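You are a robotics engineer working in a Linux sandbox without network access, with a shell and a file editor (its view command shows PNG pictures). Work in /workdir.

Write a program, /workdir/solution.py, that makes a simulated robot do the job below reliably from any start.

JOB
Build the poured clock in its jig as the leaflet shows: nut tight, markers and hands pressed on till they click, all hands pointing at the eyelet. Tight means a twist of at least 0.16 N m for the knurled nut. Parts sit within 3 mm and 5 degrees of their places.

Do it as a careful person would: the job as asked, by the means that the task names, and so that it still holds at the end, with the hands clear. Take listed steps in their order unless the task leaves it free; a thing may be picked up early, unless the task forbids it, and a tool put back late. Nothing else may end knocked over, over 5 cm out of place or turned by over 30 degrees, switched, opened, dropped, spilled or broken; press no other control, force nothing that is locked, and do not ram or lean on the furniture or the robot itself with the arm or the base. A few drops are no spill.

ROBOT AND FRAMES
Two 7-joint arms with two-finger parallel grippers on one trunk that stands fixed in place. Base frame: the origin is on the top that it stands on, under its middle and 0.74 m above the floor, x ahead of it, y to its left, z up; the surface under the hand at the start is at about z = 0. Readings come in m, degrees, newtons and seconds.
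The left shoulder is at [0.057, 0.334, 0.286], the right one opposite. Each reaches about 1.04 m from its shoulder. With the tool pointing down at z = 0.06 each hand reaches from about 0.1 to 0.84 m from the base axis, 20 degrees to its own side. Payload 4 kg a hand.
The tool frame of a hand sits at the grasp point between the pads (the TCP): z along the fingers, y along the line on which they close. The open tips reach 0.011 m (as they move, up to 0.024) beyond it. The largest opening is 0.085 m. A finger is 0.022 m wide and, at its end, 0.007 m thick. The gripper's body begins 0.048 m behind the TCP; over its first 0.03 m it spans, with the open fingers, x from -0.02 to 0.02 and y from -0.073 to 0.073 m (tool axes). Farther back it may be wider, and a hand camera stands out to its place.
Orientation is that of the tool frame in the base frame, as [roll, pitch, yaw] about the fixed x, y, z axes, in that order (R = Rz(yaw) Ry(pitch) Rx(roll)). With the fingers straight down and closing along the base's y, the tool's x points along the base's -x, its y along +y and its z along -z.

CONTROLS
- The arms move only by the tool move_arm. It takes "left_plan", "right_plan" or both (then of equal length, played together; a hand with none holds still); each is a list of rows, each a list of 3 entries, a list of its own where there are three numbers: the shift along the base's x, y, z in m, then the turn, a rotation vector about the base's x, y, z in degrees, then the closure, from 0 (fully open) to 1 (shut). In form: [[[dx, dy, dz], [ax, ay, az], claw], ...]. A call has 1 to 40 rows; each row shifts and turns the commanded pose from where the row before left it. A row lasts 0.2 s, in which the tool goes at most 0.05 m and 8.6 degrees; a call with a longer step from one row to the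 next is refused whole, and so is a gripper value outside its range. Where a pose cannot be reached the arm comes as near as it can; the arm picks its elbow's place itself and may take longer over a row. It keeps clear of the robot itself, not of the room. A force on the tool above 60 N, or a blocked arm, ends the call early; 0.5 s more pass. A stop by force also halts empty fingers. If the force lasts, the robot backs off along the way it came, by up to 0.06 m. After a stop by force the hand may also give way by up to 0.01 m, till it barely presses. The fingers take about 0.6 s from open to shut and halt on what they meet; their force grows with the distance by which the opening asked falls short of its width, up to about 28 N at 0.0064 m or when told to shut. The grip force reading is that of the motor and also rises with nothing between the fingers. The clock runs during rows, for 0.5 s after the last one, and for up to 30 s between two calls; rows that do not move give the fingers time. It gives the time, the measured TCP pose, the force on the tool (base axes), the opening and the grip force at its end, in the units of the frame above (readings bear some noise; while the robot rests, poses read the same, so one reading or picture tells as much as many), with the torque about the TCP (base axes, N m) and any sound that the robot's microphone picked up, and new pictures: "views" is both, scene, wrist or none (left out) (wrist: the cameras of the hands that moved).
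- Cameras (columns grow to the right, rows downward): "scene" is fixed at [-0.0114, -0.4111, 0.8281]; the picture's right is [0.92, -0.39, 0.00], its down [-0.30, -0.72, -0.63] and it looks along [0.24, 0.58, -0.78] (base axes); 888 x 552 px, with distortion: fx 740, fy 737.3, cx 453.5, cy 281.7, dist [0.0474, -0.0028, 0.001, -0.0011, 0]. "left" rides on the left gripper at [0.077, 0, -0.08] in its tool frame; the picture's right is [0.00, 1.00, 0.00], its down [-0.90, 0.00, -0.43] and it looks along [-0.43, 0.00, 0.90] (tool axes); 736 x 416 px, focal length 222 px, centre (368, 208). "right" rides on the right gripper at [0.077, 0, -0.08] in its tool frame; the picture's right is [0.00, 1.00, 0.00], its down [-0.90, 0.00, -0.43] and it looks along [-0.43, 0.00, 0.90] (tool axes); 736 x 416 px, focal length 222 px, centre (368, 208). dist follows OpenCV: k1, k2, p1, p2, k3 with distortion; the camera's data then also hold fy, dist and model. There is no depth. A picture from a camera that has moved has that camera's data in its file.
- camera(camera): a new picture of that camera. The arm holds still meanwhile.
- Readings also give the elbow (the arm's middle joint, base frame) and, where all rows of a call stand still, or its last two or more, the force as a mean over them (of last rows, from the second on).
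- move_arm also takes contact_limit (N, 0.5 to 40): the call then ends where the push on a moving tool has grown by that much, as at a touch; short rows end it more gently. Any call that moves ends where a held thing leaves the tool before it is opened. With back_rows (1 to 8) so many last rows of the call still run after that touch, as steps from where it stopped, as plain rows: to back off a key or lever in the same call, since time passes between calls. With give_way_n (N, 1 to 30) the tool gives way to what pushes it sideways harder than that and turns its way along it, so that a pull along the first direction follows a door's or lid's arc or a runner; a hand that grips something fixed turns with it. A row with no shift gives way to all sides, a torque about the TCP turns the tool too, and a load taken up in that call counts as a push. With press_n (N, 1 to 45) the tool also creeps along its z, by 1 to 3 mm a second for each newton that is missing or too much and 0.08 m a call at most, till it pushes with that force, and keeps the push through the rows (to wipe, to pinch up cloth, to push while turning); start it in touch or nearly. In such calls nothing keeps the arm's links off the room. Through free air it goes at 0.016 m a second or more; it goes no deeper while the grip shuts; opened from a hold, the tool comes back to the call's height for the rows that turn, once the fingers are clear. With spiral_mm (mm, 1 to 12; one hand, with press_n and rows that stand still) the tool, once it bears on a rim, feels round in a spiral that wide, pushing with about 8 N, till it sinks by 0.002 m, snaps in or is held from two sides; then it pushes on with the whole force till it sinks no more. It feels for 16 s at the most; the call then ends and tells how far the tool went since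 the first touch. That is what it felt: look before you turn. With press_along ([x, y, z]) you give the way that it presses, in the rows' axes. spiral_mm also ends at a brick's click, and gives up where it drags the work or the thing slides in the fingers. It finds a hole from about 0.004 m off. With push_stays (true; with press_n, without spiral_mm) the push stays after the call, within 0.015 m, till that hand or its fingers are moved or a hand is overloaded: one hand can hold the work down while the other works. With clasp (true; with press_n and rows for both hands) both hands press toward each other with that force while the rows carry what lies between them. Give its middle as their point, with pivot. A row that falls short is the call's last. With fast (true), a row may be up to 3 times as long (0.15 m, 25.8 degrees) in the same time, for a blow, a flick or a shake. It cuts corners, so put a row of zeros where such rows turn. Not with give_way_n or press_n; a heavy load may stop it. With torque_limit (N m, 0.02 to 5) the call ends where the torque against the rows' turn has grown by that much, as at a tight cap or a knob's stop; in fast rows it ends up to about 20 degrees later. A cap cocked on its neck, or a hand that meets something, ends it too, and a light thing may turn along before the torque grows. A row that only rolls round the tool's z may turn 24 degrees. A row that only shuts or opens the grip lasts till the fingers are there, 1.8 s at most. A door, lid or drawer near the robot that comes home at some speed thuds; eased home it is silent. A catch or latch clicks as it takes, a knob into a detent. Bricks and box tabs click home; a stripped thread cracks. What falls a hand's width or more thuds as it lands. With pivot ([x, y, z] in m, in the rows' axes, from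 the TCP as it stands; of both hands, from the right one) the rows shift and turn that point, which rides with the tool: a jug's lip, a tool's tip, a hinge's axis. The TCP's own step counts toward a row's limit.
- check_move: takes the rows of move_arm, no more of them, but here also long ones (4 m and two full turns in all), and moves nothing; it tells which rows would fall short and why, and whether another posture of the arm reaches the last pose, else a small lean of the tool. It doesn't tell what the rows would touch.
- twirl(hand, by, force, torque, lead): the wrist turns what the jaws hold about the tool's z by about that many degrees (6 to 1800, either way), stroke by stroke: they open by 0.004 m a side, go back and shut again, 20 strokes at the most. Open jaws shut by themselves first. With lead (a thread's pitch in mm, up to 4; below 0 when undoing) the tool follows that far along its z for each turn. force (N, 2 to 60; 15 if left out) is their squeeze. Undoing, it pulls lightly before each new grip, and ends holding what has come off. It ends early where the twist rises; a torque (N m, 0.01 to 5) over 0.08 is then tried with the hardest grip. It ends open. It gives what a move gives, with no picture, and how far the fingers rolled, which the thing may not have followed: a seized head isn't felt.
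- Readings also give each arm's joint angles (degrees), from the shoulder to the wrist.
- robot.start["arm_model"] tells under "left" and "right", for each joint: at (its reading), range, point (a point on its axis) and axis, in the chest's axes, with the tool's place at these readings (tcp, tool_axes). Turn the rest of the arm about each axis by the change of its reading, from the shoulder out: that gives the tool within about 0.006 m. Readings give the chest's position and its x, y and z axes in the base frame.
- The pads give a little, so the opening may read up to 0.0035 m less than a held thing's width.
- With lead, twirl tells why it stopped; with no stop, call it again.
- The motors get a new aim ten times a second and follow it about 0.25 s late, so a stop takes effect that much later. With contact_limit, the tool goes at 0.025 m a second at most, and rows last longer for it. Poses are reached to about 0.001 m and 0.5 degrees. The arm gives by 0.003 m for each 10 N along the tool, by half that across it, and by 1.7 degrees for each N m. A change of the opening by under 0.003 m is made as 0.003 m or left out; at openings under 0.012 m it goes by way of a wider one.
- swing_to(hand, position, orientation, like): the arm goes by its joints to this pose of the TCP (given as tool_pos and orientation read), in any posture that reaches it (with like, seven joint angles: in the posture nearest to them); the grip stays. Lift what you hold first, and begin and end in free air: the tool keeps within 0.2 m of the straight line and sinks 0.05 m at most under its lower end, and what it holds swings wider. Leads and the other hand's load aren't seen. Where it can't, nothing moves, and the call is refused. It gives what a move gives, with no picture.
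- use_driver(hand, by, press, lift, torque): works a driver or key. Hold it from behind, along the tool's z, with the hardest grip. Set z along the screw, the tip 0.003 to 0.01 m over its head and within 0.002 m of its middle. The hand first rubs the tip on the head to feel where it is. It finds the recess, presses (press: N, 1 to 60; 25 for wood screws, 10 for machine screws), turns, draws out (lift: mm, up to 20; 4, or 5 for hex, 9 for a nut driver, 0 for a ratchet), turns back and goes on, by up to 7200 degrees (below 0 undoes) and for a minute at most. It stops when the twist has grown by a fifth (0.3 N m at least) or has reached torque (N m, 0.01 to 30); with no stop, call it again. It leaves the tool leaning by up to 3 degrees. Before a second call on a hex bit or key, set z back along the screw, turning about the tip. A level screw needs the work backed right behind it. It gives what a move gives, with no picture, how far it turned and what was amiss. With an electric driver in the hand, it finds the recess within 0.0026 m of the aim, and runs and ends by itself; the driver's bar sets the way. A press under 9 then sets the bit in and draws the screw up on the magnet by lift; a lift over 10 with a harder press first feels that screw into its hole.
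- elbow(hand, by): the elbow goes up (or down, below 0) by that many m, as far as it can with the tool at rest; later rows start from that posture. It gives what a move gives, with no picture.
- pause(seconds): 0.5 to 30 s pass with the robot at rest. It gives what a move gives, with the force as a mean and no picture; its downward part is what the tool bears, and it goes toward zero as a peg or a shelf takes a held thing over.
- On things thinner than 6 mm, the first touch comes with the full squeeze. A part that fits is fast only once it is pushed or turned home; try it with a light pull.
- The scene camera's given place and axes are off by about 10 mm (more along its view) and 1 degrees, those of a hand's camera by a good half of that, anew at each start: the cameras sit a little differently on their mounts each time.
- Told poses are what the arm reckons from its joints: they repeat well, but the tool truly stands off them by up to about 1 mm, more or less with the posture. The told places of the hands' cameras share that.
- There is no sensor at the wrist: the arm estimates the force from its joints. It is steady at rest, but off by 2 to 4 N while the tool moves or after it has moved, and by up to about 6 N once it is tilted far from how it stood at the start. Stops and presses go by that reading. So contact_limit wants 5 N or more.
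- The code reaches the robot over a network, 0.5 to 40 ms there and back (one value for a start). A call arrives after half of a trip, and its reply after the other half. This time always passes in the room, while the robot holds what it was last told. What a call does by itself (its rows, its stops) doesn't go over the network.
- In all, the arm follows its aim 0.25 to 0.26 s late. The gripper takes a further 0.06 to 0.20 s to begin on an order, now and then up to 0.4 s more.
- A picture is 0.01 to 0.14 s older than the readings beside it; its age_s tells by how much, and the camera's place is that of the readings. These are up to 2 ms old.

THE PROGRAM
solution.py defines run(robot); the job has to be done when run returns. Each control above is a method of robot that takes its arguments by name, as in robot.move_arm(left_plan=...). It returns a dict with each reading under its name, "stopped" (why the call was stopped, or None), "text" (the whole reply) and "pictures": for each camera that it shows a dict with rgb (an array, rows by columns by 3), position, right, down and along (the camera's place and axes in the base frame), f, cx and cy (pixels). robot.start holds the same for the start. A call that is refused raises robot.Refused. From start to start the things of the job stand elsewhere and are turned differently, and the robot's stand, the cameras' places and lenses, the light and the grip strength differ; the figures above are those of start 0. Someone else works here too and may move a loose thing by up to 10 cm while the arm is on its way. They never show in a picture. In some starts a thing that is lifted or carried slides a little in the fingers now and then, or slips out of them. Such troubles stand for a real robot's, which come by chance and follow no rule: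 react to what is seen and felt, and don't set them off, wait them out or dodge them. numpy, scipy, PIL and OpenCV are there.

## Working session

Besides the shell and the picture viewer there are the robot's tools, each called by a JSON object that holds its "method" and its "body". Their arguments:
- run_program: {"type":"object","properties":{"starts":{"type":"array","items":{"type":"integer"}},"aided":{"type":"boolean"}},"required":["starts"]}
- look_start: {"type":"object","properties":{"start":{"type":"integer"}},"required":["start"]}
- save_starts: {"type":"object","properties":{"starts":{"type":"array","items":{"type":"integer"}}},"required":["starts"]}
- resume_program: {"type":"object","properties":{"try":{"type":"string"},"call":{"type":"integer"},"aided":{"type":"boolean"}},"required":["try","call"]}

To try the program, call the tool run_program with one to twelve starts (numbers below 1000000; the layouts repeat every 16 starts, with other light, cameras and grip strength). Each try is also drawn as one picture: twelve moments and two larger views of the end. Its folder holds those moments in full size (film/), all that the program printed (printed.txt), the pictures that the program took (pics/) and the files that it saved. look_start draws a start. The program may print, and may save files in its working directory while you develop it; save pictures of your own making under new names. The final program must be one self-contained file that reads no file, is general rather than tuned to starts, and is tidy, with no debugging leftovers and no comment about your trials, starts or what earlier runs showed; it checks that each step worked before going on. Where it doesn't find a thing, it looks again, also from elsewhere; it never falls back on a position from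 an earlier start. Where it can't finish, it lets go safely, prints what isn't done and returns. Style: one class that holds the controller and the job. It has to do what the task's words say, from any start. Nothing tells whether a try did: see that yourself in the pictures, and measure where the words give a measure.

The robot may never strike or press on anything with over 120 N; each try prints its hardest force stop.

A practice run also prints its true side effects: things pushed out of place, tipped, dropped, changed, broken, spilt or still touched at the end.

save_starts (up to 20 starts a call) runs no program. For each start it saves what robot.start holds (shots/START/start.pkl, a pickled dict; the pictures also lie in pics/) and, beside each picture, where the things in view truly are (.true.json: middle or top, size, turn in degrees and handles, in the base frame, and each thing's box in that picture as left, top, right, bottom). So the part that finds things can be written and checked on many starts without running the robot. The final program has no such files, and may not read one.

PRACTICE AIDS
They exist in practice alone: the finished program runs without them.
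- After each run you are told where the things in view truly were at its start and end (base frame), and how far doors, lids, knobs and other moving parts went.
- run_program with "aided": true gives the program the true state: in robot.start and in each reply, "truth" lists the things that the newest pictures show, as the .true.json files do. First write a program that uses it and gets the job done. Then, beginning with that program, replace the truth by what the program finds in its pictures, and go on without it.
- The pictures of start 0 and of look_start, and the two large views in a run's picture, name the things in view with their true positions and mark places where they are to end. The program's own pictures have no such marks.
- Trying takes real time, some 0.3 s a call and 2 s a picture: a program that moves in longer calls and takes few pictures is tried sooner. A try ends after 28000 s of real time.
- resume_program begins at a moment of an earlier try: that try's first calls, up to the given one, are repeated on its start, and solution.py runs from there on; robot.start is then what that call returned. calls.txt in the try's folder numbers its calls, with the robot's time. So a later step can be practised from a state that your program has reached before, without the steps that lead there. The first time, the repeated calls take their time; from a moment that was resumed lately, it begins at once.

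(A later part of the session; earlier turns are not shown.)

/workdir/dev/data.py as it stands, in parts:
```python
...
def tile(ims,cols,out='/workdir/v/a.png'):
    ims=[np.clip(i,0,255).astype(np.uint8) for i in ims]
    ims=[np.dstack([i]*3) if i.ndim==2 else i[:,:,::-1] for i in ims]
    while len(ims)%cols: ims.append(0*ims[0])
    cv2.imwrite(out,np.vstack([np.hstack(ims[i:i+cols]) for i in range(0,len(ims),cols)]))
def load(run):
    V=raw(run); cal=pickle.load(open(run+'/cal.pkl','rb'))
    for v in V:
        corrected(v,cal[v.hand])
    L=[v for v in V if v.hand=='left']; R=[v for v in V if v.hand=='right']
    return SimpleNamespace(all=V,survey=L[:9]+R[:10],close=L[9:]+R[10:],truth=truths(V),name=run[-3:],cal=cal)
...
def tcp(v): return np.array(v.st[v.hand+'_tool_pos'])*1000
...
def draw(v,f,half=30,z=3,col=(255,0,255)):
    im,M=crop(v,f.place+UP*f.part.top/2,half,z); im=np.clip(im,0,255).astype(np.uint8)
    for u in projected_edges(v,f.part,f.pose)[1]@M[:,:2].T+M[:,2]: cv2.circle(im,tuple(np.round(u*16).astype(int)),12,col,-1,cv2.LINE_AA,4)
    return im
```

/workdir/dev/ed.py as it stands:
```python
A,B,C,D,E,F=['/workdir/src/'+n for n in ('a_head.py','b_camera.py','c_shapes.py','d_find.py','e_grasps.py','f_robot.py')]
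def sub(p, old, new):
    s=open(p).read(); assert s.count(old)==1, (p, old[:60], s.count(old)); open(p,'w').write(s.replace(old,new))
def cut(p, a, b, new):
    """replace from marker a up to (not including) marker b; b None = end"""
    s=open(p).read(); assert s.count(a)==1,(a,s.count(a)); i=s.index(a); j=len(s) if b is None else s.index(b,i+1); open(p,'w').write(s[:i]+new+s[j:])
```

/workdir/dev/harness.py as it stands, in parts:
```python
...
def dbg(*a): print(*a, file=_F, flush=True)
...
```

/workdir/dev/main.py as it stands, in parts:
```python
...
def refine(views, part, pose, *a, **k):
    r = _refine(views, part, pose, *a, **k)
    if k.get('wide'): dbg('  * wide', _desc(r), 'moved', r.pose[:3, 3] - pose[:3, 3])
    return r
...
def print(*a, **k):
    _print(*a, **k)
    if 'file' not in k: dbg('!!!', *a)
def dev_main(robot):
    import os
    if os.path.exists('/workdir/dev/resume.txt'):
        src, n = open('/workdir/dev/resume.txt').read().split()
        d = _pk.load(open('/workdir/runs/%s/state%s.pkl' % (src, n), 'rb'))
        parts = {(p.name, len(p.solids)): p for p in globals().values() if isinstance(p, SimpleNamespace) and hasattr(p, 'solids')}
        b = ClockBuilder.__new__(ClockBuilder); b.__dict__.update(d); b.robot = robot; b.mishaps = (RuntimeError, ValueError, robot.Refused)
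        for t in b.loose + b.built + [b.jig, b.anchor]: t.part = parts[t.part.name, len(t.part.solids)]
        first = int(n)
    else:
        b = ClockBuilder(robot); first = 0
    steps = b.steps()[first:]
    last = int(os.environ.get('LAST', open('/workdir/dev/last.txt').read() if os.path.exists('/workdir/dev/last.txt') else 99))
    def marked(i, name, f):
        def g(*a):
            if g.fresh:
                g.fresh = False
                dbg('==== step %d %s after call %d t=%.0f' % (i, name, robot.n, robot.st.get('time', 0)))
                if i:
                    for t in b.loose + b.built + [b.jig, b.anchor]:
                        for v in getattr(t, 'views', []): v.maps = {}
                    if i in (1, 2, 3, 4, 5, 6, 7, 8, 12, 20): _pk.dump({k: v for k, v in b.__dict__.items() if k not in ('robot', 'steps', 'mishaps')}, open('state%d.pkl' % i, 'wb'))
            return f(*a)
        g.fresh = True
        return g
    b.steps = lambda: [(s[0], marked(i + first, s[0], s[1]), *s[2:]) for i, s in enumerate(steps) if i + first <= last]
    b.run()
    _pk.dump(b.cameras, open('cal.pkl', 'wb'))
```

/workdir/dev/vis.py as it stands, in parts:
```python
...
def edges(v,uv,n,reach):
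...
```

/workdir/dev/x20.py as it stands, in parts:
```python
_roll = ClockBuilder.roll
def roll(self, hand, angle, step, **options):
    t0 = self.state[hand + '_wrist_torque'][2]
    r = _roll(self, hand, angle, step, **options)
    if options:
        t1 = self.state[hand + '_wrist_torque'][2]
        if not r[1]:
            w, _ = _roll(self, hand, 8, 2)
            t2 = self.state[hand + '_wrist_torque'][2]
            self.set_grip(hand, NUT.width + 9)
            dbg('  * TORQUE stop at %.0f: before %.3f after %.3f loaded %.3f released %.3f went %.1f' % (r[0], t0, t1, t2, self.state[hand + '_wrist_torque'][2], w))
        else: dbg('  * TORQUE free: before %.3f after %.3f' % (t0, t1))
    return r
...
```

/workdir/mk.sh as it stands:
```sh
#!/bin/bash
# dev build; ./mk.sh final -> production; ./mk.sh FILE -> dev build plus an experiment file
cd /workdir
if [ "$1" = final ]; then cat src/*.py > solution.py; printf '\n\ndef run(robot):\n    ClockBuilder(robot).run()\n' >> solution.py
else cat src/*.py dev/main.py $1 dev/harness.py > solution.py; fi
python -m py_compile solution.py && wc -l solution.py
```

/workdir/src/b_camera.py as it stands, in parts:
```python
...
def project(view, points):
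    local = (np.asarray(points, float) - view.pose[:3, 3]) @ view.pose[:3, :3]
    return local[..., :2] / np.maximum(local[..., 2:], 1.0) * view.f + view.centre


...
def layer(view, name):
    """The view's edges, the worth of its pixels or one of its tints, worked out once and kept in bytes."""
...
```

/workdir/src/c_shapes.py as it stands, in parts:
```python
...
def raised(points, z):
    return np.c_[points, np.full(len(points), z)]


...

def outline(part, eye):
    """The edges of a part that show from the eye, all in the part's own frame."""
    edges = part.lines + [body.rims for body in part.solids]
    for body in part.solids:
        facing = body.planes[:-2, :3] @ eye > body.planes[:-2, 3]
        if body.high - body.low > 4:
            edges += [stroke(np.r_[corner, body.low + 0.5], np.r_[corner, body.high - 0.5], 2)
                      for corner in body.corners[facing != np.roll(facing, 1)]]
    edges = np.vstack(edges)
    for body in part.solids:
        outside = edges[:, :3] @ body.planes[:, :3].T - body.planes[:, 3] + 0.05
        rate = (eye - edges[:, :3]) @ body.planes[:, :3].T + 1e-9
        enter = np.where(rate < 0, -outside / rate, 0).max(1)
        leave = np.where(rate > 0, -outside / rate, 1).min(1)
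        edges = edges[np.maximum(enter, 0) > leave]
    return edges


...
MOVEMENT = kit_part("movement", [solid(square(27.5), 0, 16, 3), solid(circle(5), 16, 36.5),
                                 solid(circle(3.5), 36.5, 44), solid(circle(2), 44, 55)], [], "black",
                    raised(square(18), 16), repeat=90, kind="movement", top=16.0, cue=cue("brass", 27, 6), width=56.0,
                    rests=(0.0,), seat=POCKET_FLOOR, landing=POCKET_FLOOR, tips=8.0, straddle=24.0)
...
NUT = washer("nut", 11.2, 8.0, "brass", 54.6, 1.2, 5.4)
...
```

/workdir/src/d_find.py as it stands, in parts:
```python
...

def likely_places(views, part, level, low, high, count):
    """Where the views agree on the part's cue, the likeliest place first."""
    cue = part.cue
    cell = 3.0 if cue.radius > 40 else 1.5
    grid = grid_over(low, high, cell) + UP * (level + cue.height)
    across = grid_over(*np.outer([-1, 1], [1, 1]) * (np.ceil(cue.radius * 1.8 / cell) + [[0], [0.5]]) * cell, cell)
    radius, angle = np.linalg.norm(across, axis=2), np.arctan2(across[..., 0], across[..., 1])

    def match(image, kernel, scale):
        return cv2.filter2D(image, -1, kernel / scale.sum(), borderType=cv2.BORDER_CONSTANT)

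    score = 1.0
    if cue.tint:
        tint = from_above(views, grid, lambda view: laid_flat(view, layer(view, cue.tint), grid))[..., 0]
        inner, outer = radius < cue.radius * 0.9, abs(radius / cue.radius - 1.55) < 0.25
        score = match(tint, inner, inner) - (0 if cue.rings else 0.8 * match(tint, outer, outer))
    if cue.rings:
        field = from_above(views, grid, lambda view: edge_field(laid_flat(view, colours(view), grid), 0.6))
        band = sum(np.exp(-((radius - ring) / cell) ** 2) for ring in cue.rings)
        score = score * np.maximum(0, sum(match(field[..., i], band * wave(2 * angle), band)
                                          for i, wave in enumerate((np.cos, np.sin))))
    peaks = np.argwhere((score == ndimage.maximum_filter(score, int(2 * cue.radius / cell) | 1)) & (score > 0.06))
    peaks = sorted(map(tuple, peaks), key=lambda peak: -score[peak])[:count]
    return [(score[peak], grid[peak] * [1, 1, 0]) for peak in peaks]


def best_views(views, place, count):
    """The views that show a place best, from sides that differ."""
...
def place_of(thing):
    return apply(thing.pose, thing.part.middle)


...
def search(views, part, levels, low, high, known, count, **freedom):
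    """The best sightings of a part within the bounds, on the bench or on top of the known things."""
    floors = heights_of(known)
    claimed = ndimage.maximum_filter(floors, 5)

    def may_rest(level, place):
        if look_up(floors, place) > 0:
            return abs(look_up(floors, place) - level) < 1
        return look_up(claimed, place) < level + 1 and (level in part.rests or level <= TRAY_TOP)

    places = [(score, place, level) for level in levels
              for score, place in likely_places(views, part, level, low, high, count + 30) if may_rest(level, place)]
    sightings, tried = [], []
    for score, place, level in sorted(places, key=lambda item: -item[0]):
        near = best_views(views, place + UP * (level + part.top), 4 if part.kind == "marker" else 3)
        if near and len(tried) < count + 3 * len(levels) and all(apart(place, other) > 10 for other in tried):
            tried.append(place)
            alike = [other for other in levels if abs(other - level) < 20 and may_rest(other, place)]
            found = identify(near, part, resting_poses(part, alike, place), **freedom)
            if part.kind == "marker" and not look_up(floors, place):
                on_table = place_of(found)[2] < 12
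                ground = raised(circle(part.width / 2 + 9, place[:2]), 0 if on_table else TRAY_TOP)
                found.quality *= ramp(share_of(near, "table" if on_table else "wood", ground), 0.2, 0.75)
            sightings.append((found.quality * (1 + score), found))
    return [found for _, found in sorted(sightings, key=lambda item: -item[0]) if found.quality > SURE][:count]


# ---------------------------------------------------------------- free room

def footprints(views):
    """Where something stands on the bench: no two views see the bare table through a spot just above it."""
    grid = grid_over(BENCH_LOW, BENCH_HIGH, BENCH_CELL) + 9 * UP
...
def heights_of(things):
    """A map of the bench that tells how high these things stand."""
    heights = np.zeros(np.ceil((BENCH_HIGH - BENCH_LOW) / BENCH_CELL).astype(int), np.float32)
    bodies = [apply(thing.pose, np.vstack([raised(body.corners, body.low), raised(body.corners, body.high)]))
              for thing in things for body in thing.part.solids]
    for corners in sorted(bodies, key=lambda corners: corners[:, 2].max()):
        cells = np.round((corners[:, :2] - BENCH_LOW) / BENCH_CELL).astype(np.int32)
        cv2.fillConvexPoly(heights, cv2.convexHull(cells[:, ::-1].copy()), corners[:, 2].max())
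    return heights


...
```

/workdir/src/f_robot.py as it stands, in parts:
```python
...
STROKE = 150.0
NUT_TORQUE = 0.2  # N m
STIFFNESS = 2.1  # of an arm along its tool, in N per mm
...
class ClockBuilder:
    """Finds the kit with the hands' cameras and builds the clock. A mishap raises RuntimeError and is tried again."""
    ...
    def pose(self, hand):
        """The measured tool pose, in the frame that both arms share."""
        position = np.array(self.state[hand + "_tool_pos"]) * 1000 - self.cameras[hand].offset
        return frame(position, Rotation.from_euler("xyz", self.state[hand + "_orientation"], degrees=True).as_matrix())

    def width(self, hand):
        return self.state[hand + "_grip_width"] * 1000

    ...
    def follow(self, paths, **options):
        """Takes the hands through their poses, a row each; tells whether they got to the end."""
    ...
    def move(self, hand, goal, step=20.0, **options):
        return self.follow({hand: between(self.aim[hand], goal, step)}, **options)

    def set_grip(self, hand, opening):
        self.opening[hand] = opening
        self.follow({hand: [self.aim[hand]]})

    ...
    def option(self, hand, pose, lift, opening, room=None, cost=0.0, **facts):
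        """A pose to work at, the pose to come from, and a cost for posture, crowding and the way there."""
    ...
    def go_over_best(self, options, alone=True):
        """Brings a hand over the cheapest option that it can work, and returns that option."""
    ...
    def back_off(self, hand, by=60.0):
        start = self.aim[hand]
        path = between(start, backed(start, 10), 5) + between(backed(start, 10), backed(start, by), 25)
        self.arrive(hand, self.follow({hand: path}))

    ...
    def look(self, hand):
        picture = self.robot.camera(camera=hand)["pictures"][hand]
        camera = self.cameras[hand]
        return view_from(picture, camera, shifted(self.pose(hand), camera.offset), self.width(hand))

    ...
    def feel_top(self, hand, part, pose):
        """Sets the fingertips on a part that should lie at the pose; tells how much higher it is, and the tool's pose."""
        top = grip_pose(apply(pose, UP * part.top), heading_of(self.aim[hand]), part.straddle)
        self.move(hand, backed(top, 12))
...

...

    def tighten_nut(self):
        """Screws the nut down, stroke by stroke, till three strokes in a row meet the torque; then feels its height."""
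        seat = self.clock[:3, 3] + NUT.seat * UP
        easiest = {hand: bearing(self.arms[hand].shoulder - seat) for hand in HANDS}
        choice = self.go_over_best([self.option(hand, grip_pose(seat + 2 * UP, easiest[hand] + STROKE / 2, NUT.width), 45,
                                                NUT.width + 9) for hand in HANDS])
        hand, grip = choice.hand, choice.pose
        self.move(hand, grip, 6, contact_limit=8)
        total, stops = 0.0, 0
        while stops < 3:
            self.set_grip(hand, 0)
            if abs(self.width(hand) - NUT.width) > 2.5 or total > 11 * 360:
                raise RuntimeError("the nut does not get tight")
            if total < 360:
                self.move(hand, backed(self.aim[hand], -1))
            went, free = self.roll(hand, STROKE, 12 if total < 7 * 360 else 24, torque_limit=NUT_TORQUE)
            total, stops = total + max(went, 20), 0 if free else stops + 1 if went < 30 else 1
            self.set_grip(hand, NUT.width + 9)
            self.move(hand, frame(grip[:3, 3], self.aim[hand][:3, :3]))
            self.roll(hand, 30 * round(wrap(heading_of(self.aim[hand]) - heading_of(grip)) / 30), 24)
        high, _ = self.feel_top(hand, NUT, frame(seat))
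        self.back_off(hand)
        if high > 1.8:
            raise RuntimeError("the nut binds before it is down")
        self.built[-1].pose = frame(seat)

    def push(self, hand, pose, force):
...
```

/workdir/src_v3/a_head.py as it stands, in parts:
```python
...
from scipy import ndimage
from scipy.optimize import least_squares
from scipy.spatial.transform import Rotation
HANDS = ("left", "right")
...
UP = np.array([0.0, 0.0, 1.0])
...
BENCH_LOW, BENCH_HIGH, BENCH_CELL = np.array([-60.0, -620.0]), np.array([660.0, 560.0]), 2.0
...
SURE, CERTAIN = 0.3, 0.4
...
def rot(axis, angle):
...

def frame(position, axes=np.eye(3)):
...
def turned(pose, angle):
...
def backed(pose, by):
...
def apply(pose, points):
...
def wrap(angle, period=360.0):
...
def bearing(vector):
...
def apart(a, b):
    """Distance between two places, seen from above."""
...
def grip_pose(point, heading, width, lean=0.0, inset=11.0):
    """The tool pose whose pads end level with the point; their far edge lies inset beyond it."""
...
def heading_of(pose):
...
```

```bash
cd /workdir && for d in runs/029_* runs/031_*; do echo -n "$d "; grep -m1 "picked nut" $d/dbg.txt | tr '\n' ' '; grep "==== step [78] " $d/dbg.txt | tr '\n' ' '; echo; done; cat lg.py; cat st.py; cat dev/data.py dev/ed.py
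```

```text
runs/029_start34   * picked nut mount w22.3 force 36.8 ==== step 7 tightening the nut after call 206 t=268 ==== step 8 marker 12 after call 301 t=419 
runs/029_start35   * picked nut mount w22.4 force 35.9 ==== step 7 tightening the nut after call 199 t=269 ==== step 8 marker 12 after call 304 t=435 
runs/029_start36 
runs/029_start37   * picked nut mount w22.2 force 37.9 ==== step 7 tightening the nut after call 209 t=294 ==== step 8 marker 12 after call 304 t=450 
runs/029_start38   * picked nut mount w22.3 force 40.2 ==== step 7 tightening the nut after call 208 t=278 ==== step 8 marker 12 after call 324 t=452 
runs/029_start40   * picked nut mount w22.3 force 25.2 ==== step 7 tightening the nut after call 177 t=244 ==== step 8 marker 12 after call 277 t=416 
runs/029_start41   * picked nut mount w22.5 force 23.8 ==== step 7 tightening the nut after call 194 t=253 ==== step 8 marker 12 after call 305 t=427 
runs/029_start43   * picked nut mount w22.5 force 29.4 ==== step 7 tightening the nut after call 204 t=276 ==== step 8 marker 12 after call 299 t=434 
runs/031_start39   * picked nut mount w22.4 force 25.9 ==== step 7 tightening the nut after call 209 t=296 ==== step 8 marker 12 after call 304 t=461 
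runs/031_start42   * picked nut mount w22.4 force 32.9 ==== step 7 tightening the nut after call 219 t=309 ==== step 8 marker 12 after call 325 t=480 
runs/031_start44   * picked nut mount w22.5 force 30.4 ==== step 7 tightening the nut after call 199 t=290 ==== step 8 marker 12 after call 325 t=483 
runs/031_start45   * picked nut mount w22.4 force 30.8 ==== step 7 tightening the nut after call 202 t=275 ==== step 8 marker 12 after call 309 t=436 
runs/031_start46   * picked nut mount w22.4 force 22.7 ==== step 7 tightening the nut after call 216 t=298 ==== step 8 marker 12 after call 311 t=454 
runs/031_start47 
runs/031_start48   * picked nut mount w22.4 force 42.4 ==== step 7 tightening the nut after call 207 t=296 ==== step 8 marker 12 after call 307 t=465 
runs/031_start49   * picked nut mount w22.4 force 26.9 ==== step 7 tightening the nut after call 189 t=281 ==== step 8 marker 12 after call 284 t=439 
runs/031_start51   * picked nut mount w22.6 force 24.8 ==== step 7 tightening the nut after call 186 t=273 ==== step 8 marker 12 after call 317 t=465 
runs/031_start52 
#!/usr/bin/env python
"""lg.py RUN FROM TO [-q]: log lines between call numbers; lg.py RUN : steps and mishaps"""
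import sys,re,glob
r=sys.argv[1]; d=glob.glob('/workdir/runs/%s*'%r.replace('_','_start') if 'start' not in r else '/workdir/runs/'+r)
d=sorted(d,key=len)[0]
L=open(d+'/dbg.txt').read().split('\n'); n=0
a,b=(int(sys.argv[2]),int(sys.argv[3])) if len(sys.argv)>3 else (None,None)
for l in L:
    m=re.match(r'#(\d+)',l)
    if m: n=int(m.group(1))
    if a is None:
        if l.startswith('!!!') or l.startswith(('REAL','Trace')) or 'Error' in l: print(n,l[:130])
        elif l.startswith('===='): print(l[10:].replace('after call','@'),end=' | ')
    elif a<=n<=b:
        if '-q' not in sys.argv: l=re.sub(r' q\[[^]]*\]','',l)
        if '-s' in sys.argv and m: continue
        l=re.sub(r'stopped in row (\d+) \((\w)\w+ hand\): ',r'STOP\1\2 ',l).replace('the force on the tool changed by as much as','F').replace('np.float64','').replace('move_ ','').replace("'contact_limit'",'cl')
        print(re.sub(r' +',' ',l)[:190])
#!/usr/bin/env python
"""st.py RUNPREFIX: statistics of a batch"""
import glob,re,sys
for d in sorted(glob.glob('/workdir/runs/%s*'%sys.argv[1])):
    try: T=open(d+'/dbg.txt').read()
    except: continue
    L=T.split('\n'); out=[];prev=None;n=0;ev=[]
    for l in L:
        m=re.match(r'#(\d+)',l)
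        if m: n=int(m.group(1))
        if '-> None' in l: ev.append('%d None:%s'%(n,l.split()[2]))
        if l.startswith('!!!') and 'built' not in l: ev.append('%d %s'%(n,l[4:70].replace('Trying again: ','').upper()))
        if '* push' in l and ' 18 ' not in l: ev.append('%d top%s'%(n,l.split()[3]+l.split()[4][0]))
        if 'swing ' in l: ev.append('%d swing'%n)
        if 'WRAPERR' in l or 'Error' in l: ev.append('%d ERR'%n)
        if 'stopped' in l and 'limit' not in l: ev.append('%d STOP'%n)
        m=re.match(r'#(\d+) t\d+ move_ (\w) \[\s*([-\d.]+)\s+([-\d.]+)\s+([-\d.]+)\s*\] \[\s*(-?\d+)\s+(-?\d+)\s+(-?\d+)\] w([\d.]+)',l)
        if not m: continue
        yaw=int(m.group(8))
        if 'torque_limit' in l: out.append('%dS'%((prev-yaw)%360) if 'stopped' in l else '.')
        prev=yaw
    shorts=sum(1 for a,b in zip([l for l in L if l.startswith('  *')],[l for l in L if l.startswith('  *')][1:]) if 'short' in a and 'short' in b)
    print(d.split('/')[-1],'BUILT' if 'is built' in T else 'FAILED','nut',''.join(out),'retries',shorts,'|',' | '.join(ev)[:int(sys.argv[2]) if len(sys.argv)>2 else 500])
import pickle,glob,os,sys,time
for f in sorted(glob.glob('/workdir/src/*.py')): exec(compile(open(f).read(),f,'exec'))
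np.set_printoptions(precision=2,suppress=True,linewidth=170)
RUNS=sorted(glob.glob('/workdir/runs/019_*'))
def raw(run):
    V=[]
    files=sorted([f for f in glob.glob(run+'/pics/*.png') if not os.path.basename(f).startswith('000')],key=lambda f:int(os.path.basename(f).split('_')[0]))
    P=pickle.load(open(run+'/log.pkl','rb')); files=files[-len(P):]
    for p,f in zip(P,files):
        p['rgb']=cv2.imread(f)[:,:,::-1]
        h=p['hand']; st=p['st']; v=view_from(p,SimpleNamespace(mount=np.eye(4),offset=np.zeros(3),grey=np.full(3,128.)),frame(np.array(st[h+'_tool_pos'])*1000,Rotation.from_euler('xyz',st[h+'_orientation'],degrees=True).as_matrix()),st[h+'_grip_width']*1000); v.hand=p['hand']; v.truth=p['truth']; v.st=p['st']; v.n=p['n']; V.append(v)
    return V
def truths(V):
    T=[]
    for v in V:
        for t in v.truth or []:
            c=np.array(t['centre'])*1000
            if not any(u['name']==t['name'] and np.linalg.norm(u['c']-c)<4 for u in T): T.append(dict(t,c=c))
    return T
def tile(ims,cols,out='/workdir/v/a.png'):
    ims=[np.clip(i,0,255).astype(np.uint8) for i in ims]
    ims=[np.dstack([i]*3) if i.ndim==2 else i[:,:,::-1] for i in ims]
    while len(ims)%cols: ims.append(0*ims[0])
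    cv2.imwrite(out,np.vstack([np.hstack(ims[i:i+cols]) for i in range(0,len(ims),cols)]))
def load(run):
    V=raw(run); cal=pickle.load(open(run+'/cal.pkl','rb'))
    for v in V:
        corrected(v,cal[v.hand])
    L=[v for v in V if v.hand=='left']; R=[v for v in V if v.hand=='right']
    return SimpleNamespace(all=V,survey=L[:9]+R[:10],close=L[9:]+R[10:],truth=truths(V),name=run[-3:],cal=cal)
def crop(v,p,half=30,z=3):
    c=project(v,p); M=np.array([[z,0,half*z-c[0]*z],[0,z,half*z-c[1]*z]],float)
    return cv2.warpAffine(colours(v),M,(2*half*z,2*half*z),flags=cv2.INTER_CUBIC),M
def tcp(v): return np.array(v.st[v.hand+'_tool_pos'])*1000
if os.path.exists('/workdir/v/a.png'): os.remove('/workdir/v/a.png')

def draw(v,f,half=30,z=3,col=(255,0,255)):
    im,M=crop(v,f.place+UP*f.part.top/2,half,z); im=np.clip(im,0,255).astype(np.uint8)
    for u in projected_edges(v,f.part,f.pose)[1]@M[:,:2].T+M[:,2]: cv2.circle(im,tuple(np.round(u*16).astype(int)),12,col,-1,cv2.LINE_AA,4)
    return im
A,B,C,D,E,F=['/workdir/src/'+n for n in ('a_head.py','b_camera.py','c_shapes.py','d_find.py','e_grasps.py','f_robot.py')]
def sub(p, old, new):
    s=open(p).read(); assert s.count(old)==1, (p, old[:60], s.count(old)); open(p,'w').write(s.replace(old,new))
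def cut(p, a, b, new):
    """replace from marker a up to (not including) marker b; b None = end"""
    s=open(p).read(); assert s.count(a)==1,(a,s.count(a)); i=s.index(a); j=len(s) if b is None else s.index(b,i+1); open(p,'w').write(s[:i]+new+s[j:])
```

```bash
cd /workdir && python - <<'E'
exec(open('dev/ed.py').read())
sub('dev/main.py',"src, n = open('/workdir/dev/resume.txt').read().split()","src, n = [l.split() for l in open('/workdir/dev/resume.txt') if l.split()[0].split('_')[1] == os.getcwd().split('_')[-1]][0]")
E
cat > dev/x21.py <<'E'
def stress(self, hour):
    seat = self.clock[:3, 3] + NUT.seat * UP
    easiest = {hand: bearing(self.arms[hand].shoulder - seat) for hand in HANDS}
    choice = self.go_over_best([self.option(hand, grip_pose(seat + 2 * UP, easiest[hand] + STROKE / 2, NUT.width), 45, NUT.width + 9) for hand in HANDS])
    hand, grip = choice.hand, choice.pose
    self.move(hand, grip, 6, contact_limit=8)
    for angle, step in [(10, 2), (16, 2), (20, 2), (25, 2), (30, 2), (36, 2), (45, 2), (60, 12), (70, 12), (120, 24), (130, 24), (20, 2), (30, 2)]:
        self.set_grip(hand, 0)
        w0 = self.width(hand)
        went, _ = self.roll(hand, angle, step)
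        t2, w = self.state[hand + '_wrist_torque'][2], self.width(hand)
        self.set_grip(hand, NUT.width + 9)
        dbg('  * TORQUE angle %d step %d: twist %.2f width %.1f -> %.1f' % (angle, step, t2 - self.state[hand + '_wrist_torque'][2], w0, w), [u['yaw'] for u in self.robot.truth if 'nut' in u['name']])
        self.move(hand, frame(grip[:3, 3], self.aim[hand][:3, :3]))
        self.roll(hand, 30 * round(wrap(heading_of(self.aim[hand]) - heading_of(grip)) / 30) * -1 * -1, 24)
        self.look(hand)
    self.back_off(hand)
ClockBuilder.mount_marker = stress
E
./mk.sh dev/x21.py; printf "031_start46 8\n031_start48 8\n" > dev/resume.txt; echo 8 > dev/last.txt
```

```text
1599 solution.py
```

{"method": "resume_program", "body": {"try": "031_start46", "call": 311, "aided": true}}

```text
start 46: the program ran to its end; ended at 553 s after 84 calls; force stops 0; side effects: none; picture: runs/033_start46/film.png
truly, at the start (base frame, m): clock movement middle [0.358, 0.21, 0.027], turned 17.0 degrees; poured clock face middle [0.185, 0.143, 0.048], turned -115.0 degrees; rubber washer middle [0.433, -0.2, 0.018], turned -91.0 degrees; steel washer middle [0.432, -0.252, 0.017], turned -91.0 degrees; large hour marker middle [0.13, -0.081, 0.008], turned 81.0 degrees; small hour marker middle [0.142, -0.114, 0.008], turned 143.0 degrees; small hour marker middle [0.268, -0.269, 0.016], turned -90.0 degrees; large hour marker middle [0.192, -0.307, 0.016], turned -90.0 degrees; small hour marker middle [0.2, -0.157, 0.008], turned 42.0 degrees; small hour marker middle [0.149, -0.293, 0.008], turned -95.0 degrees; large hour marker middle [0.352, -0.181, 0.008], turned -91.0 degrees; small hour marker middle [0.268, -0.307, 0.016], turned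 -90.0 degrees; small hour marker middle [0.273, -0.151, 0.008], turned 106.0 degrees; large hour marker middle [0.268, -0.231, 0.016], turned -90.0 degrees; small hour marker middle [0.192, -0.269, 0.016], turned -90.0 degrees; small hour marker middle [0.334, -0.301, 0.008], turned 54.0 degrees
truly, at the end (base frame, m): 
The clock is built.
```

{"method": "resume_program", "body": {"try": "031_start48", "call": 307, "aided": true}}

```text
start 48: the program ran to its end; ended at 565 s after 84 calls; force stops 0; side effects: none; picture: runs/034_start48/film.png
truly, at the start (base frame, m): clock movement middle [0.476, 0.229, 0.027], turned 13.0 degrees; poured clock face middle [0.26, 0.285, 0.048], turned -99.0 degrees; rubber washer middle [0.43, -0.065, 0.018], turned -113.0 degrees; steel washer middle [0.409, -0.113, 0.017], turned -113.0 degrees; large hour marker middle [0.147, 0.091, 0.008], turned 172.0 degrees; small hour marker middle [0.28, -0.081, 0.016], turned -90.0 degrees; small hour marker middle [0.191, -0.129, 0.008], turned -71.0 degrees; large hour marker middle [0.182, 0.0, 0.008], turned 153.0 degrees; small hour marker middle [0.359, -0.009, 0.008], turned 158.0 degrees; small hour marker middle [0.242, -0.081, 0.016], turned -90.0 degrees; large hour marker middle [0.092, -0.01, 0.008], turned -142.0 degrees; small hour marker middle [0.318, -0.157, 0.016], turned -90.0 degrees; small hour marker middle [0.145, 0.001, 0.008], turned 3.0 degrees; large hour marker middle [0.318, -0.081, 0.016], turned -90.0 degrees; small hour marker middle [0.121, -0.09, 0.008], turned -78.0 degrees; small hour marker middle [0.175, -0.225, 0.008], turned -42.0 degrees
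truly, at the end (base frame, m): clock movement middle [0.315, 0.101, 0.055], turned 90.0 degrees; poured clock face middle [0.315, 0.101, 0.05], turned -91.0 degrees; steel washer middle [0.315, 0.101, 0.054], turned -115.0 degrees; large hour marker middle [0.147, 0.091, 0.008], turned 172.0 degrees; small hour marker middle [0.28, -0.081, 0.016], turned -90.0 degrees; small hour marker middle [0.191, -0.129, 0.008], turned -71.0 degrees; large hour marker middle [0.182, 0.0, 0.008], turned 153.0 degrees; small hour marker middle [0.359, -0.009, 0.008], turned 158.0 degrees; small hour marker middle [0.242, -0.081, 0.016], turned -90.0 degrees; large hour marker middle [0.092, -0.01, 0.008], turned -142.0 degrees; small hour marker middle [0.318, -0.157, 0.016], turned -90.0 degrees; small hour marker middle [0.145, 0.001, 0.008], turned 3.0 degrees; large hour marker middle [0.318, -0.081, 0.016], turned -90.0 degrees; small hour marker middle [0.121, -0.09, 0.008], turned -78.0 degrees; small hour marker middle [0.175, -0.225, 0.008], turned -42.0 degrees; knurled nut middle [0.315, 0.101, 0.058], turned -166.0 degrees
The clock is built.
```

```bash
cd /workdir && grep -h "TORQUE\|heard" runs/033_start46/dbg.txt | cut -c1-200; echo; grep -h "TORQUE\|heard" runs/034_start48/dbg.txt | cut -c1-200
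```

```text
  * TORQUE angle 10 step 2: twist 0.25 width 22.7 -> 23.1 []
  * TORQUE angle 16 step 2: twist 0.08 width 23.1 -> 22.4 []
  * TORQUE angle 20 step 2: twist 0.11 width 22.4 -> 23.1 []
  * TORQUE angle 25 step 2: twist 0.12 width 23.1 -> 23.1 []
  * TORQUE angle 30 step 2: twist 0.06 width 23.1 -> 23.1 []
  * TORQUE angle 36 step 2: twist 0.11 width 23.1 -> 23.1 []
  * TORQUE angle 45 step 2: twist 0.31 width 23.1 -> 22.7 []
  * TORQUE angle 60 step 12: twist 0.21 width 22.7 -> 22.7 []
  * TORQUE angle 70 step 12: twist 0.19 width 22.7 -> 23.1 []
  * TORQUE angle 120 step 24: twist 0.25 width 23.1 -> 22.7 []
  * TORQUE angle 130 step 24: twist 0.07 width 22.7 -> 23.1 []
  * TORQUE angle 20 step 2: twist 0.19 width 23.1 -> 22.7 []
  * TORQUE angle 30 step 2: twist 0.22 width 22.7 -> 22.7 []

  * TORQUE angle 10 step 2: twist 0.17 width 23.2 -> 22.8 []
  * TORQUE angle 16 step 2: twist 0.35 width 22.8 -> 22.8 []
  * TORQUE angle 20 step 2: twist 0.25 width 22.8 -> 23.2 []
  * TORQUE angle 25 step 2: twist 0.36 width 23.2 -> 23.2 []
  * TORQUE angle 30 step 2: twist 0.42 width 23.2 -> 23.2 []
  * TORQUE angle 36 step 2: twist 0.23 width 23.2 -> 23.2 []
  * TORQUE angle 45 step 2: twist 0.25 width 23.2 -> 22.4 []
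  * TORQUE angle 60 step 12: twist 0.30 width 22.4 -> 22.4 []
  * TORQUE angle 70 step 12: twist 0.33 width 22.4 -> 23.2 []
  * TORQUE angle 120 step 24: twist 0.15 width 23.2 -> 23.2 []
  * TORQUE angle 130 step 24: twist 0.33 width 22.8 -> 22.8 []
  * TORQUE angle 20 step 2: twist 0.13 width 22.8 -> 23.2 []
  * TORQUE angle 30 step 2: twist 0.16 width 23.2 -> 23.2 []
```

```bash
cd /workdir && rm -f dev/resume.txt dev/last.txt && python - <<'E'
exec(open('dev/ed.py').read())
cut(F,'    def tighten_nut(self):','        high, _ = self.feel_top(hand, NUT','''    def tighten_nut(self):
        """Screws the nut down, stroke by stroke, till it holds the twist; then feels its height."""
        seat = self.clock[:3, 3] + NUT.seat * UP
        easiest = {hand: bearing(self.arms[hand].shoulder - seat) for hand in HANDS}
        choice = self.go_over_best([self.option(hand, grip_pose(seat + 2 * UP, easiest[hand] + STROKE / 2, NUT.width), 45,
                                                NUT.width + 9) for hand in HANDS])
        hand, grip = choice.hand, choice.pose
        self.move(hand, grip, 6, contact_limit=8)
        total = twist = 0.0
        while twist < NUT_TWIST:
            self.set_grip(hand, 0)
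            if abs(self.width(hand) - NUT.width) > 2.5 or total > 11 * 360:
                raise RuntimeError("the nut does not get tight")
            if total < 360:
                self.move(hand, backed(self.aim[hand], -1))
            if not self.roll(hand, STROKE, 12, torque_limit=NUT_TWIST + 0.06):
                self.roll(hand, 8, 2)
            went = (heading_of(grip) - heading_of(self.aim[hand]) + 30) % 360 - 30
            # The arm's friction misleads the torque reading, but not what falls away as the fingers open.
            twist = self.state[hand + "_wrist_torque"][2]
            self.set_grip(hand, NUT.width + 9)
            twist -= self.state[hand + "_wrist_torque"][2]
            total += max(went, 20)
            self.move(hand, frame(grip[:3, 3], self.aim[hand][:3, :3]))
            self.roll(hand, -30 * round(went / 30), 24)
''')
cut(F,'    def roll(self','    def tighten_nut','''    def roll(self, hand, angle, step, **options):
        """Turns the tool about its own axis, clockwise if above 0; tells whether it got to the end."""
        start, count = self.aim[hand], int(np.ceil(max(1, abs(angle) / step)))
        return self.follow({hand: [turned(start, -angle * n / count) for n in range(1, count + 1)]}, **options)

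''')
sub(F,'NUT_TORQUE = 0.2  # N m','NUT_TWIST = 0.185  # N m')
E
./lg.py 031_47; echo; ./lg.py 031_52; grep -n -m1 "left the fingers" runs/031_start47/dbg.txt runs/031_start52/dbg.txt; grep -l "left the fingers" runs/*/dbg.txt
```

```text
0 finding the kit @ 0 t=0 | 1 clearing round the jig @ 95 t=121 | 2 movement @ 95 t=121 | 104 !!! Trying again: the movement left the fingers.
176 !!! Trying again: a movement was not found.
250 !!! Trying again: a movement was not found.
324 !!! Trying again: a movement was not found.
398 !!! Trying again: a movement was not found.
472 !!! Trying again: a movement was not found.
546 !!! Trying again: a movement was not found.
620 !!! Gave up: a movement was not found. Not done: movement, rubber washer, face, steel washer, nut, tightening the nut, marker 12, 
623 REAL 740 s, cpu 96 s, 189 pics, 272 MB

0 finding the kit @ 0 t=0 | 1 clearing round the jig @ 95 t=120 | 2 movement @ 108 t=169 | 117 !!! Trying again: the movement left the fingers.
189 !!! Trying again: a movement was not found.
263 !!! Trying again: a movement was not found.
337 !!! Trying again: a movement was not found.
411 !!! Trying again: a movement was not found.
485 !!! Trying again: a movement was not found.
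559 !!! Trying again: a movement was not found.
633 !!! Gave up: a movement was not found. Not done: movement, rubber washer, face, steel washer, nut, tightening the nut, marker 12, 
636 REAL 722 s, cpu 91 s, 190 pics, 269 MB
runs/031_start47/dbg.txt:120:!!! Trying again: the movement left the fingers.
runs/031_start52/dbg.txt:135:!!! Trying again: the movement left the fingers.
runs/022_start7/dbg.txt
runs/024_start0/dbg.txt
runs/025_start0/dbg.txt
runs/025_start2/dbg.txt
runs/029_start34/dbg.txt
runs/031_start42/dbg.txt
runs/031_start47/dbg.txt
runs/031_start52/dbg.txt
```

```bash
cd /workdir && for r in 022_start7 024_start0 025_start0 025_start2 029_start34 031_start42 031_start47 031_start52; do echo "== $r"; grep -B4 -m2 "left the fingers" runs/$r/dbg.txt | sed 's/ q\[[^]]*\]//; s/  */ /g' | cut -c1-230; done
```

```text
== 022_start7
#115 t169 move_ l [ 304.2 -101.1 53.1] [180 0 -90] w21.7 F[-0.8 1.1 -0.9] 
#116 t171 move_ l [ 304.6 -101.2 31.7] [180 0 -90] w21.7 F[ 0.2 1. -1.1] {'contact_limit': 6} 
#117 t172 move_ l [ 304.6 -101.2 31.7] [180 0 -90] w12.3 F[ 0.2 1. -1. ] 
#118 t173 move_ l [ 304.7 -100.8 91.8] [-180 0 -90] w0.0 F[-0.4 1. 0. ] ['stopped in row 4 (left hand): the held thing left the tool; the commanded pose is now the measured one']
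!!! Trying again: the small marker left the fingers.
== 024_start0
#304 t440 move_ r [146. 90.4 33.2] [-180 0 -180] w24.4 F[-1.5 -1. 0.2] {'contact_limit': 6} 
#305 t441 move_ r [146. 90.4 33.2] [-180 0 -180] w15.5 F[-1.5 -1. 0.6] 
#306 t442 move_ r [146.4 90.2 94.1] [-180 0 -180] w15.5 F[-0.8 -0.4 -0.3] 
#308 t444 move_ r [295.2 33.2 136.7] [180 0 164] w0.0 F[-1.7 1.1 0.6] ['stopped in row 8 (right hand): the held thing left the tool; the commanded pose is now the measured one']
!!! Trying again: the large marker left the fingers.
--
 * short 5.1 () True
!!! Trying again: the large marker does not go on.
#437 t572 move_ r [318.2 22.4 136.8] [-180 0 -44] w15.5 F[-0.5 -0.9 0.3] 
#439 t573 move_ r [255.2 45.2 136.7] [-180 0 -32] w0.0 F[ 0.2 -0.1 1. ] ['stopped in row 4 (right hand): the held thing left the tool; the commanded pose is now the measured one']
!!! Gave up: the large marker left the fingers. Not done: marker 3, marker 6, marker 9, marker 1, marker 2, marker 4, marker 5, marker 7, marker 8, marker 10, marker 11, hour hand, minute hand, second hand.
== 025_start0
#746 t948 move_ l [ 176.3 -226.3 32.1] [-180 0 30] w21.1 F[ 1.1 -0.6 3.3] {'contact_limit': 6} 
#747 t949 move_ l [ 175.8 -226.1 32.9] [180 0 30] w12.6 F[ 2.4 -0.5 2.7] 
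#748 t950 move_ l [ 175.9 -225.9 92. ] [180 0 30] w12.6 F[ 1.7 -2.4 1.7] 
#750 t953 move_ l [290.3 -21.7 136.6] [180 0 30] w0.0 F[ 0. -2.4 2.7] ['heard: thud', 'stopped in row 9 (left hand): the held thing left the tool; the commanded pose is now the measured one']
!!! Trying again: the small marker left the fingers.
== 025_start2
#94 t144 move_ l [308.7 -99.9 36.5] [ 180 0 -105] w14.0 F[-0.6 0.9 -0.8] {'contact_limit': 6} 
#95 t145 move_ l [308.7 -99.9 36.3] [ 180 0 -105] w4.4 F[-0.6 0.9 -0.7] 
#96 t147 move_ l [ 308.5 -100. 96.4] [ 180 0 -105] w4.4 F[-3.1 0.4 -3. ] 
#98 t150 move_ l [402.8 140.3 193.1] [-176 -79 -96] w0.0 F[-0.6 0.8 -0.7] ['heard: thud', 'stopped in row 12 (left hand): the held thing left the tool; the commanded pose is now the measured one']
!!! Trying again: the small marker left the fingers.
--
#124 t185 move_ l [410.9 63.9 35.6] [-180 0 0] w14.0 F[-1.1 0.5 -0.1] {'contact_limit': 6} 
#125 t186 move_ l [412.2 63.4 36.1] [180 0 0] w4.8 F[-0.8 -0.1 0.8] 
#126 t187 move_ l [411.9 63.8 96.5] [-180 0 0] w4.4 F[-1.2 0.8 -1.7] 
#128 t192 move_ l [398.7 168.8 199.8] [-105 -90 -164] w0.0 F[0.1 1.5 0.6] ['heard: thud', 'stopped in row 18 (left hand): the held thing left the tool; the commanded pose is now the measured one']
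!!! Trying again: the small marker left the fingers.
== 029_start34
#102 t147 move_ l [311.2 -99.3 34.3] [180 0 -90] w4.8 F[0.1 0.8 0.3] 
#103 t148 move_ l [311. -99.7 94.1] [180 0 -90] w4.8 F[ 0.1 0.1 -1.3] 
 * picked small marker pass w4.8 force 33.9
#105 t151 move_ l [160.9 2.9 93.1] [180 0 -90] w0.0 F[-0.6 1.7 0.8] ['heard: thud', 'stopped in row 11 (left hand): the held thing left the tool; the commanded pose is now the measured one']
!!! Trying again: the small marker left the fingers.
== 031_start42
#102 t155 move_ l [ 315.2 -151.9 31.5] [180 0 -90] w12.3 F[0.6 1.4 0.6] 
#103 t156 move_ l [ 314.6 -151.8 92.4] [180 0 -90] w12.3 F[3.1 0.4 0.2] 
 * picked small marker mount w12.3 force 32.4
#105 t159 move_ l [ 460. -107.1 71.1] [180 0 -90] w0.0 F[2.1 1.1 0.5] ['stopped in row 11 (left hand): the held thing left the tool; the commanded pose is now the measured one']
!!! Trying again: the small marker left the fingers.
== 031_start47
#101 t159 move_ l [420.9 242.9 27.8] [ 180 0 -138] w56.0 F[-0.7 -1.8 1.8] 
#102 t160 move_ l [421. 243.1 88.1] [ 180 0 -138] w56.0 F[-0.7 -1.3 0.2] 
 * picked movement mount w56.0 force 22.5
#104 t162 move_ l [373.6 179. 134.5] [ 180 0 -152] w0.0 F[0. 0.7 0. ] ['stopped in row 5 (left hand): the held thing left the tool; the commanded pose is now the measured one']
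!!! Trying again: the movement left the fingers.
== 031_start52
#114 t179 move_ l [364.3 389.8 27.3] [180 0 -57] w56.0 F[-1.2 -1.6 0. ] 
#115 t180 move_ l [364.2 389.8 88.3] [180 0 -57] w56.0 F[-1.4 -1.9 1.3] 
 * picked movement mount w56.0 force 25.3
#117 t182 move_ l [345.8 211.3 134.5] [-180 0 -27] w0.0 F[-2.6 -2.2 -0.6] ['stopped in row 8 (left hand): the held thing left the tool; the commanded pose is now the measured one']
!!! Trying again: the movement left the fingers.
```

View /workdir/runs/031_start47/film.png

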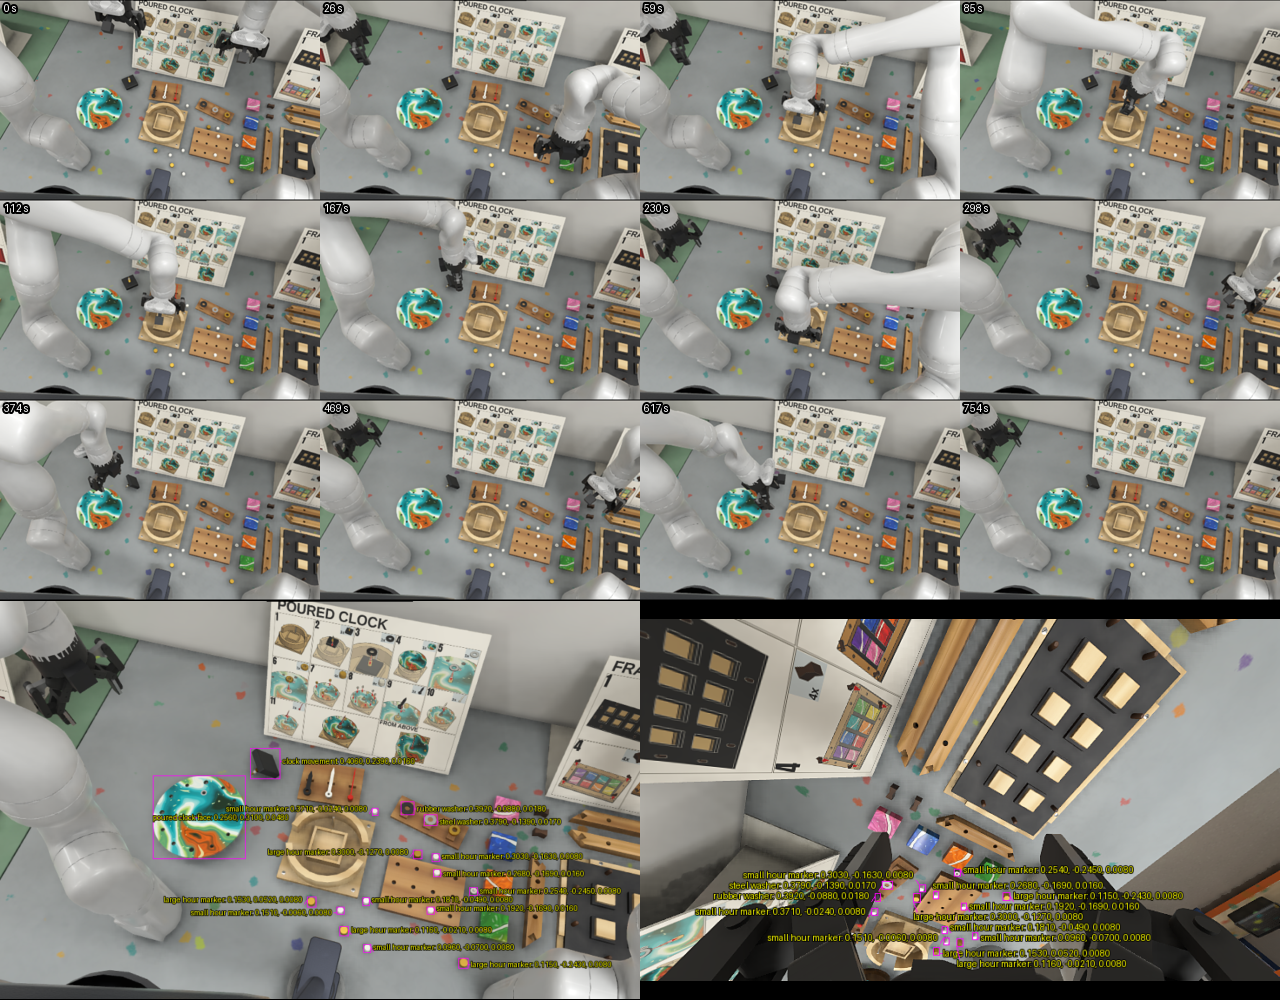

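```bash
cd /workdir && cp -r src src_v4 && python - <<'E'
exec(open('dev/ed.py').read())
sub(A,'from scipy.optimize import least_squares','from scipy.optimize import differential_evolution, least_squares')
sub(C,'''def outline(part, eye):''','''def corners_of(body):
    return np.vstack([raised(body.corners, body.low), raised(body.corners, body.high)])


def outline(part, eye):''')
sub(D,'''    bodies = [apply(thing.pose, np.vstack([raised(body.corners, body.low), raised(body.corners, body.high)]))
              for thing in things for body in thing.part.solids]
''','''    bodies = [apply(thing.pose, corners_of(body)) for thing in things for body in thing.part.solids]
''')
sub(D,'''def likely_places(views, part, level, low, high, count):
    """Where the views agree on the part's cue, the likeliest place first."""
    cue = part.cue
''','''def likely_places(views, cue, level, low, high, count):
    """Where the views agree on a cue, the likeliest place first."""
''')
sub(D,'likely_places(views, part, level, low, high, count + 30)','likely_places(views, part.cue, level, low, high, count + 30)')
sub(D,'''

# ---------------------------------------------------------------- free room
''','''

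def tumbled(views, part, place):
    """The part in any way that it may lie near a place, fitted first to the patches of its tint and then to edges."""
    body, span = part.solids[0], part.width / 2
    corners, centred = corners_of(body), frame(-UP * (body.low + body.high) / 2)
    patches = [cv2.getRectSubPix((layer(view, part.tint) - 0.45) * view.clear, (161, 161), tuple(project(view, place)))
               for view in views]

    def pose_from(x, flip=0):
        return frame(place + x[:3], rot("z", x[3]) @ rot("y", x[4] + flip) @ rot("z", x[5])) @ centred

    def misfit(x):
        points, total = np.vstack([apply(pose_from(x), corners), place]), 0
        for view, patch in zip(views, patches):
            pixels, covered = project(view, points), np.zeros(patch.shape, np.float32)
            cv2.fillConvexPoly(covered, cv2.convexHull(np.int32(8 * (pixels[:-1] - pixels[-1] + 80))), 1, shift=3)
            total -= np.vdot(covered, patch)
        return total + 30 * max(0, -points[:, 2].min())

    best = differential_evolution(misfit, [(-span, span)] * 3 + [(0, 360), (-90, 90), (0, part.repeat)], seed=0,
                                  maxiter=60, tol=0.003, polish=False).x
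    return max((refine(views, part, pose_from(best, flip), (2, 2, 2, 5, 5, 5), wide=(4,)) for flip in (0, 180)),
               key=lambda found: found.gain)


def rummage(views, part, low, high, known):
    """Sightings of a part that has fallen and may lie askew on anything, the best first."""
    alike = [place_of(thing) for thing in known if thing.part.tint == part.tint]
    patches = [(score, place + UP * height) for height in range(6, 70, 8)
               for score, place in likely_places(views, cue(part.tint, height, 0.45 * part.width), 0, low, high, 20)
               if all(apart(place, other) > 12 for other in alike)]
    places = []
    for _, place in sorted(patches, key=lambda item: -item[0]):
        if all(apart(place, other) > part.width for other in places):
            places.append(place)
    sightings = [tumbled(best_views(views, place, 4), part, place) for place in places[:3]]
    return sorted((found for found in sightings if found.quality > SURE), key=lambda found: -found.quality)


# ---------------------------------------------------------------- free room
''')
E
grep -n "cam l\|cam r\|seek\|!!!" runs/031_start47/dbg.txt | sed -n 28,45p | tr '\n' ' '
cat > dev/t_tum.py <<'E'
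exec(open('/workdir/dev/data.py').read())
ims=[]
for run,a,b in (('031_start47',105,122),('031_start52',118,135)):
    d=load('/workdir/runs/'+run)
    V=[v for v in d.all if a<=v.n<=b][:4]; S=[v for v in d.all if V[-1].n<v.n<=b+56]
    print(len(V),len(S),[ (t['centre'],t['tilt'],t['yaw']) for v in V for t in v.truth if 'movem' in t['name']][:1])
    c=tcp(V[0])
    for views,lo,hi in ((V,np.array([200,0.]),np.array([500,400.])),(S,BENCH_LOW,np.array([535,560.]))):
        t=time.time(); F=rummage(views,MOVEMENT,lo,hi,[])
        print('%.1fs'%(time.time()-t),[(apply(f.pose,UP*8),round(np.degrees(np.arccos(f.pose[2,2]))),round(f.quality,2),round(f.gain)) for f in F])
        if F:
            f=F[0]; f.place=apply(f.pose,UP*8)-UP*8
            ims+=[draw(v,f,50,2) for v in (f.views*4)[:4]]
tile(ims,8)
E
python dev/t_tum.py
```

```text
112:#98 cam l 120:!!! Trying again: the movement left the fingers. 124:#108 cam l 127:#111 cam l 130:#114 cam l 133:#117 cam l 135:#120 cam l 137:#123 cam l 139:#126 cam l 141:#129 cam l 143:#132 cam l 145:#135 cam l 147:#138 cam l 149:#141 cam l 151:#144 cam l 155:#149 cam r 157:#152 cam r 159:#155 cam r 4 19 [([0.406, 0.239, 0.016], 125, -145.0)]
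3.1s [(array([415.08, 227.11,  24.67]), 124, np.float64(0.42), 26)]
4.2s []
4 19 [([0.371, 0.26, 0.078], 0, -28.0)]
4.6s []
3.9s []
```

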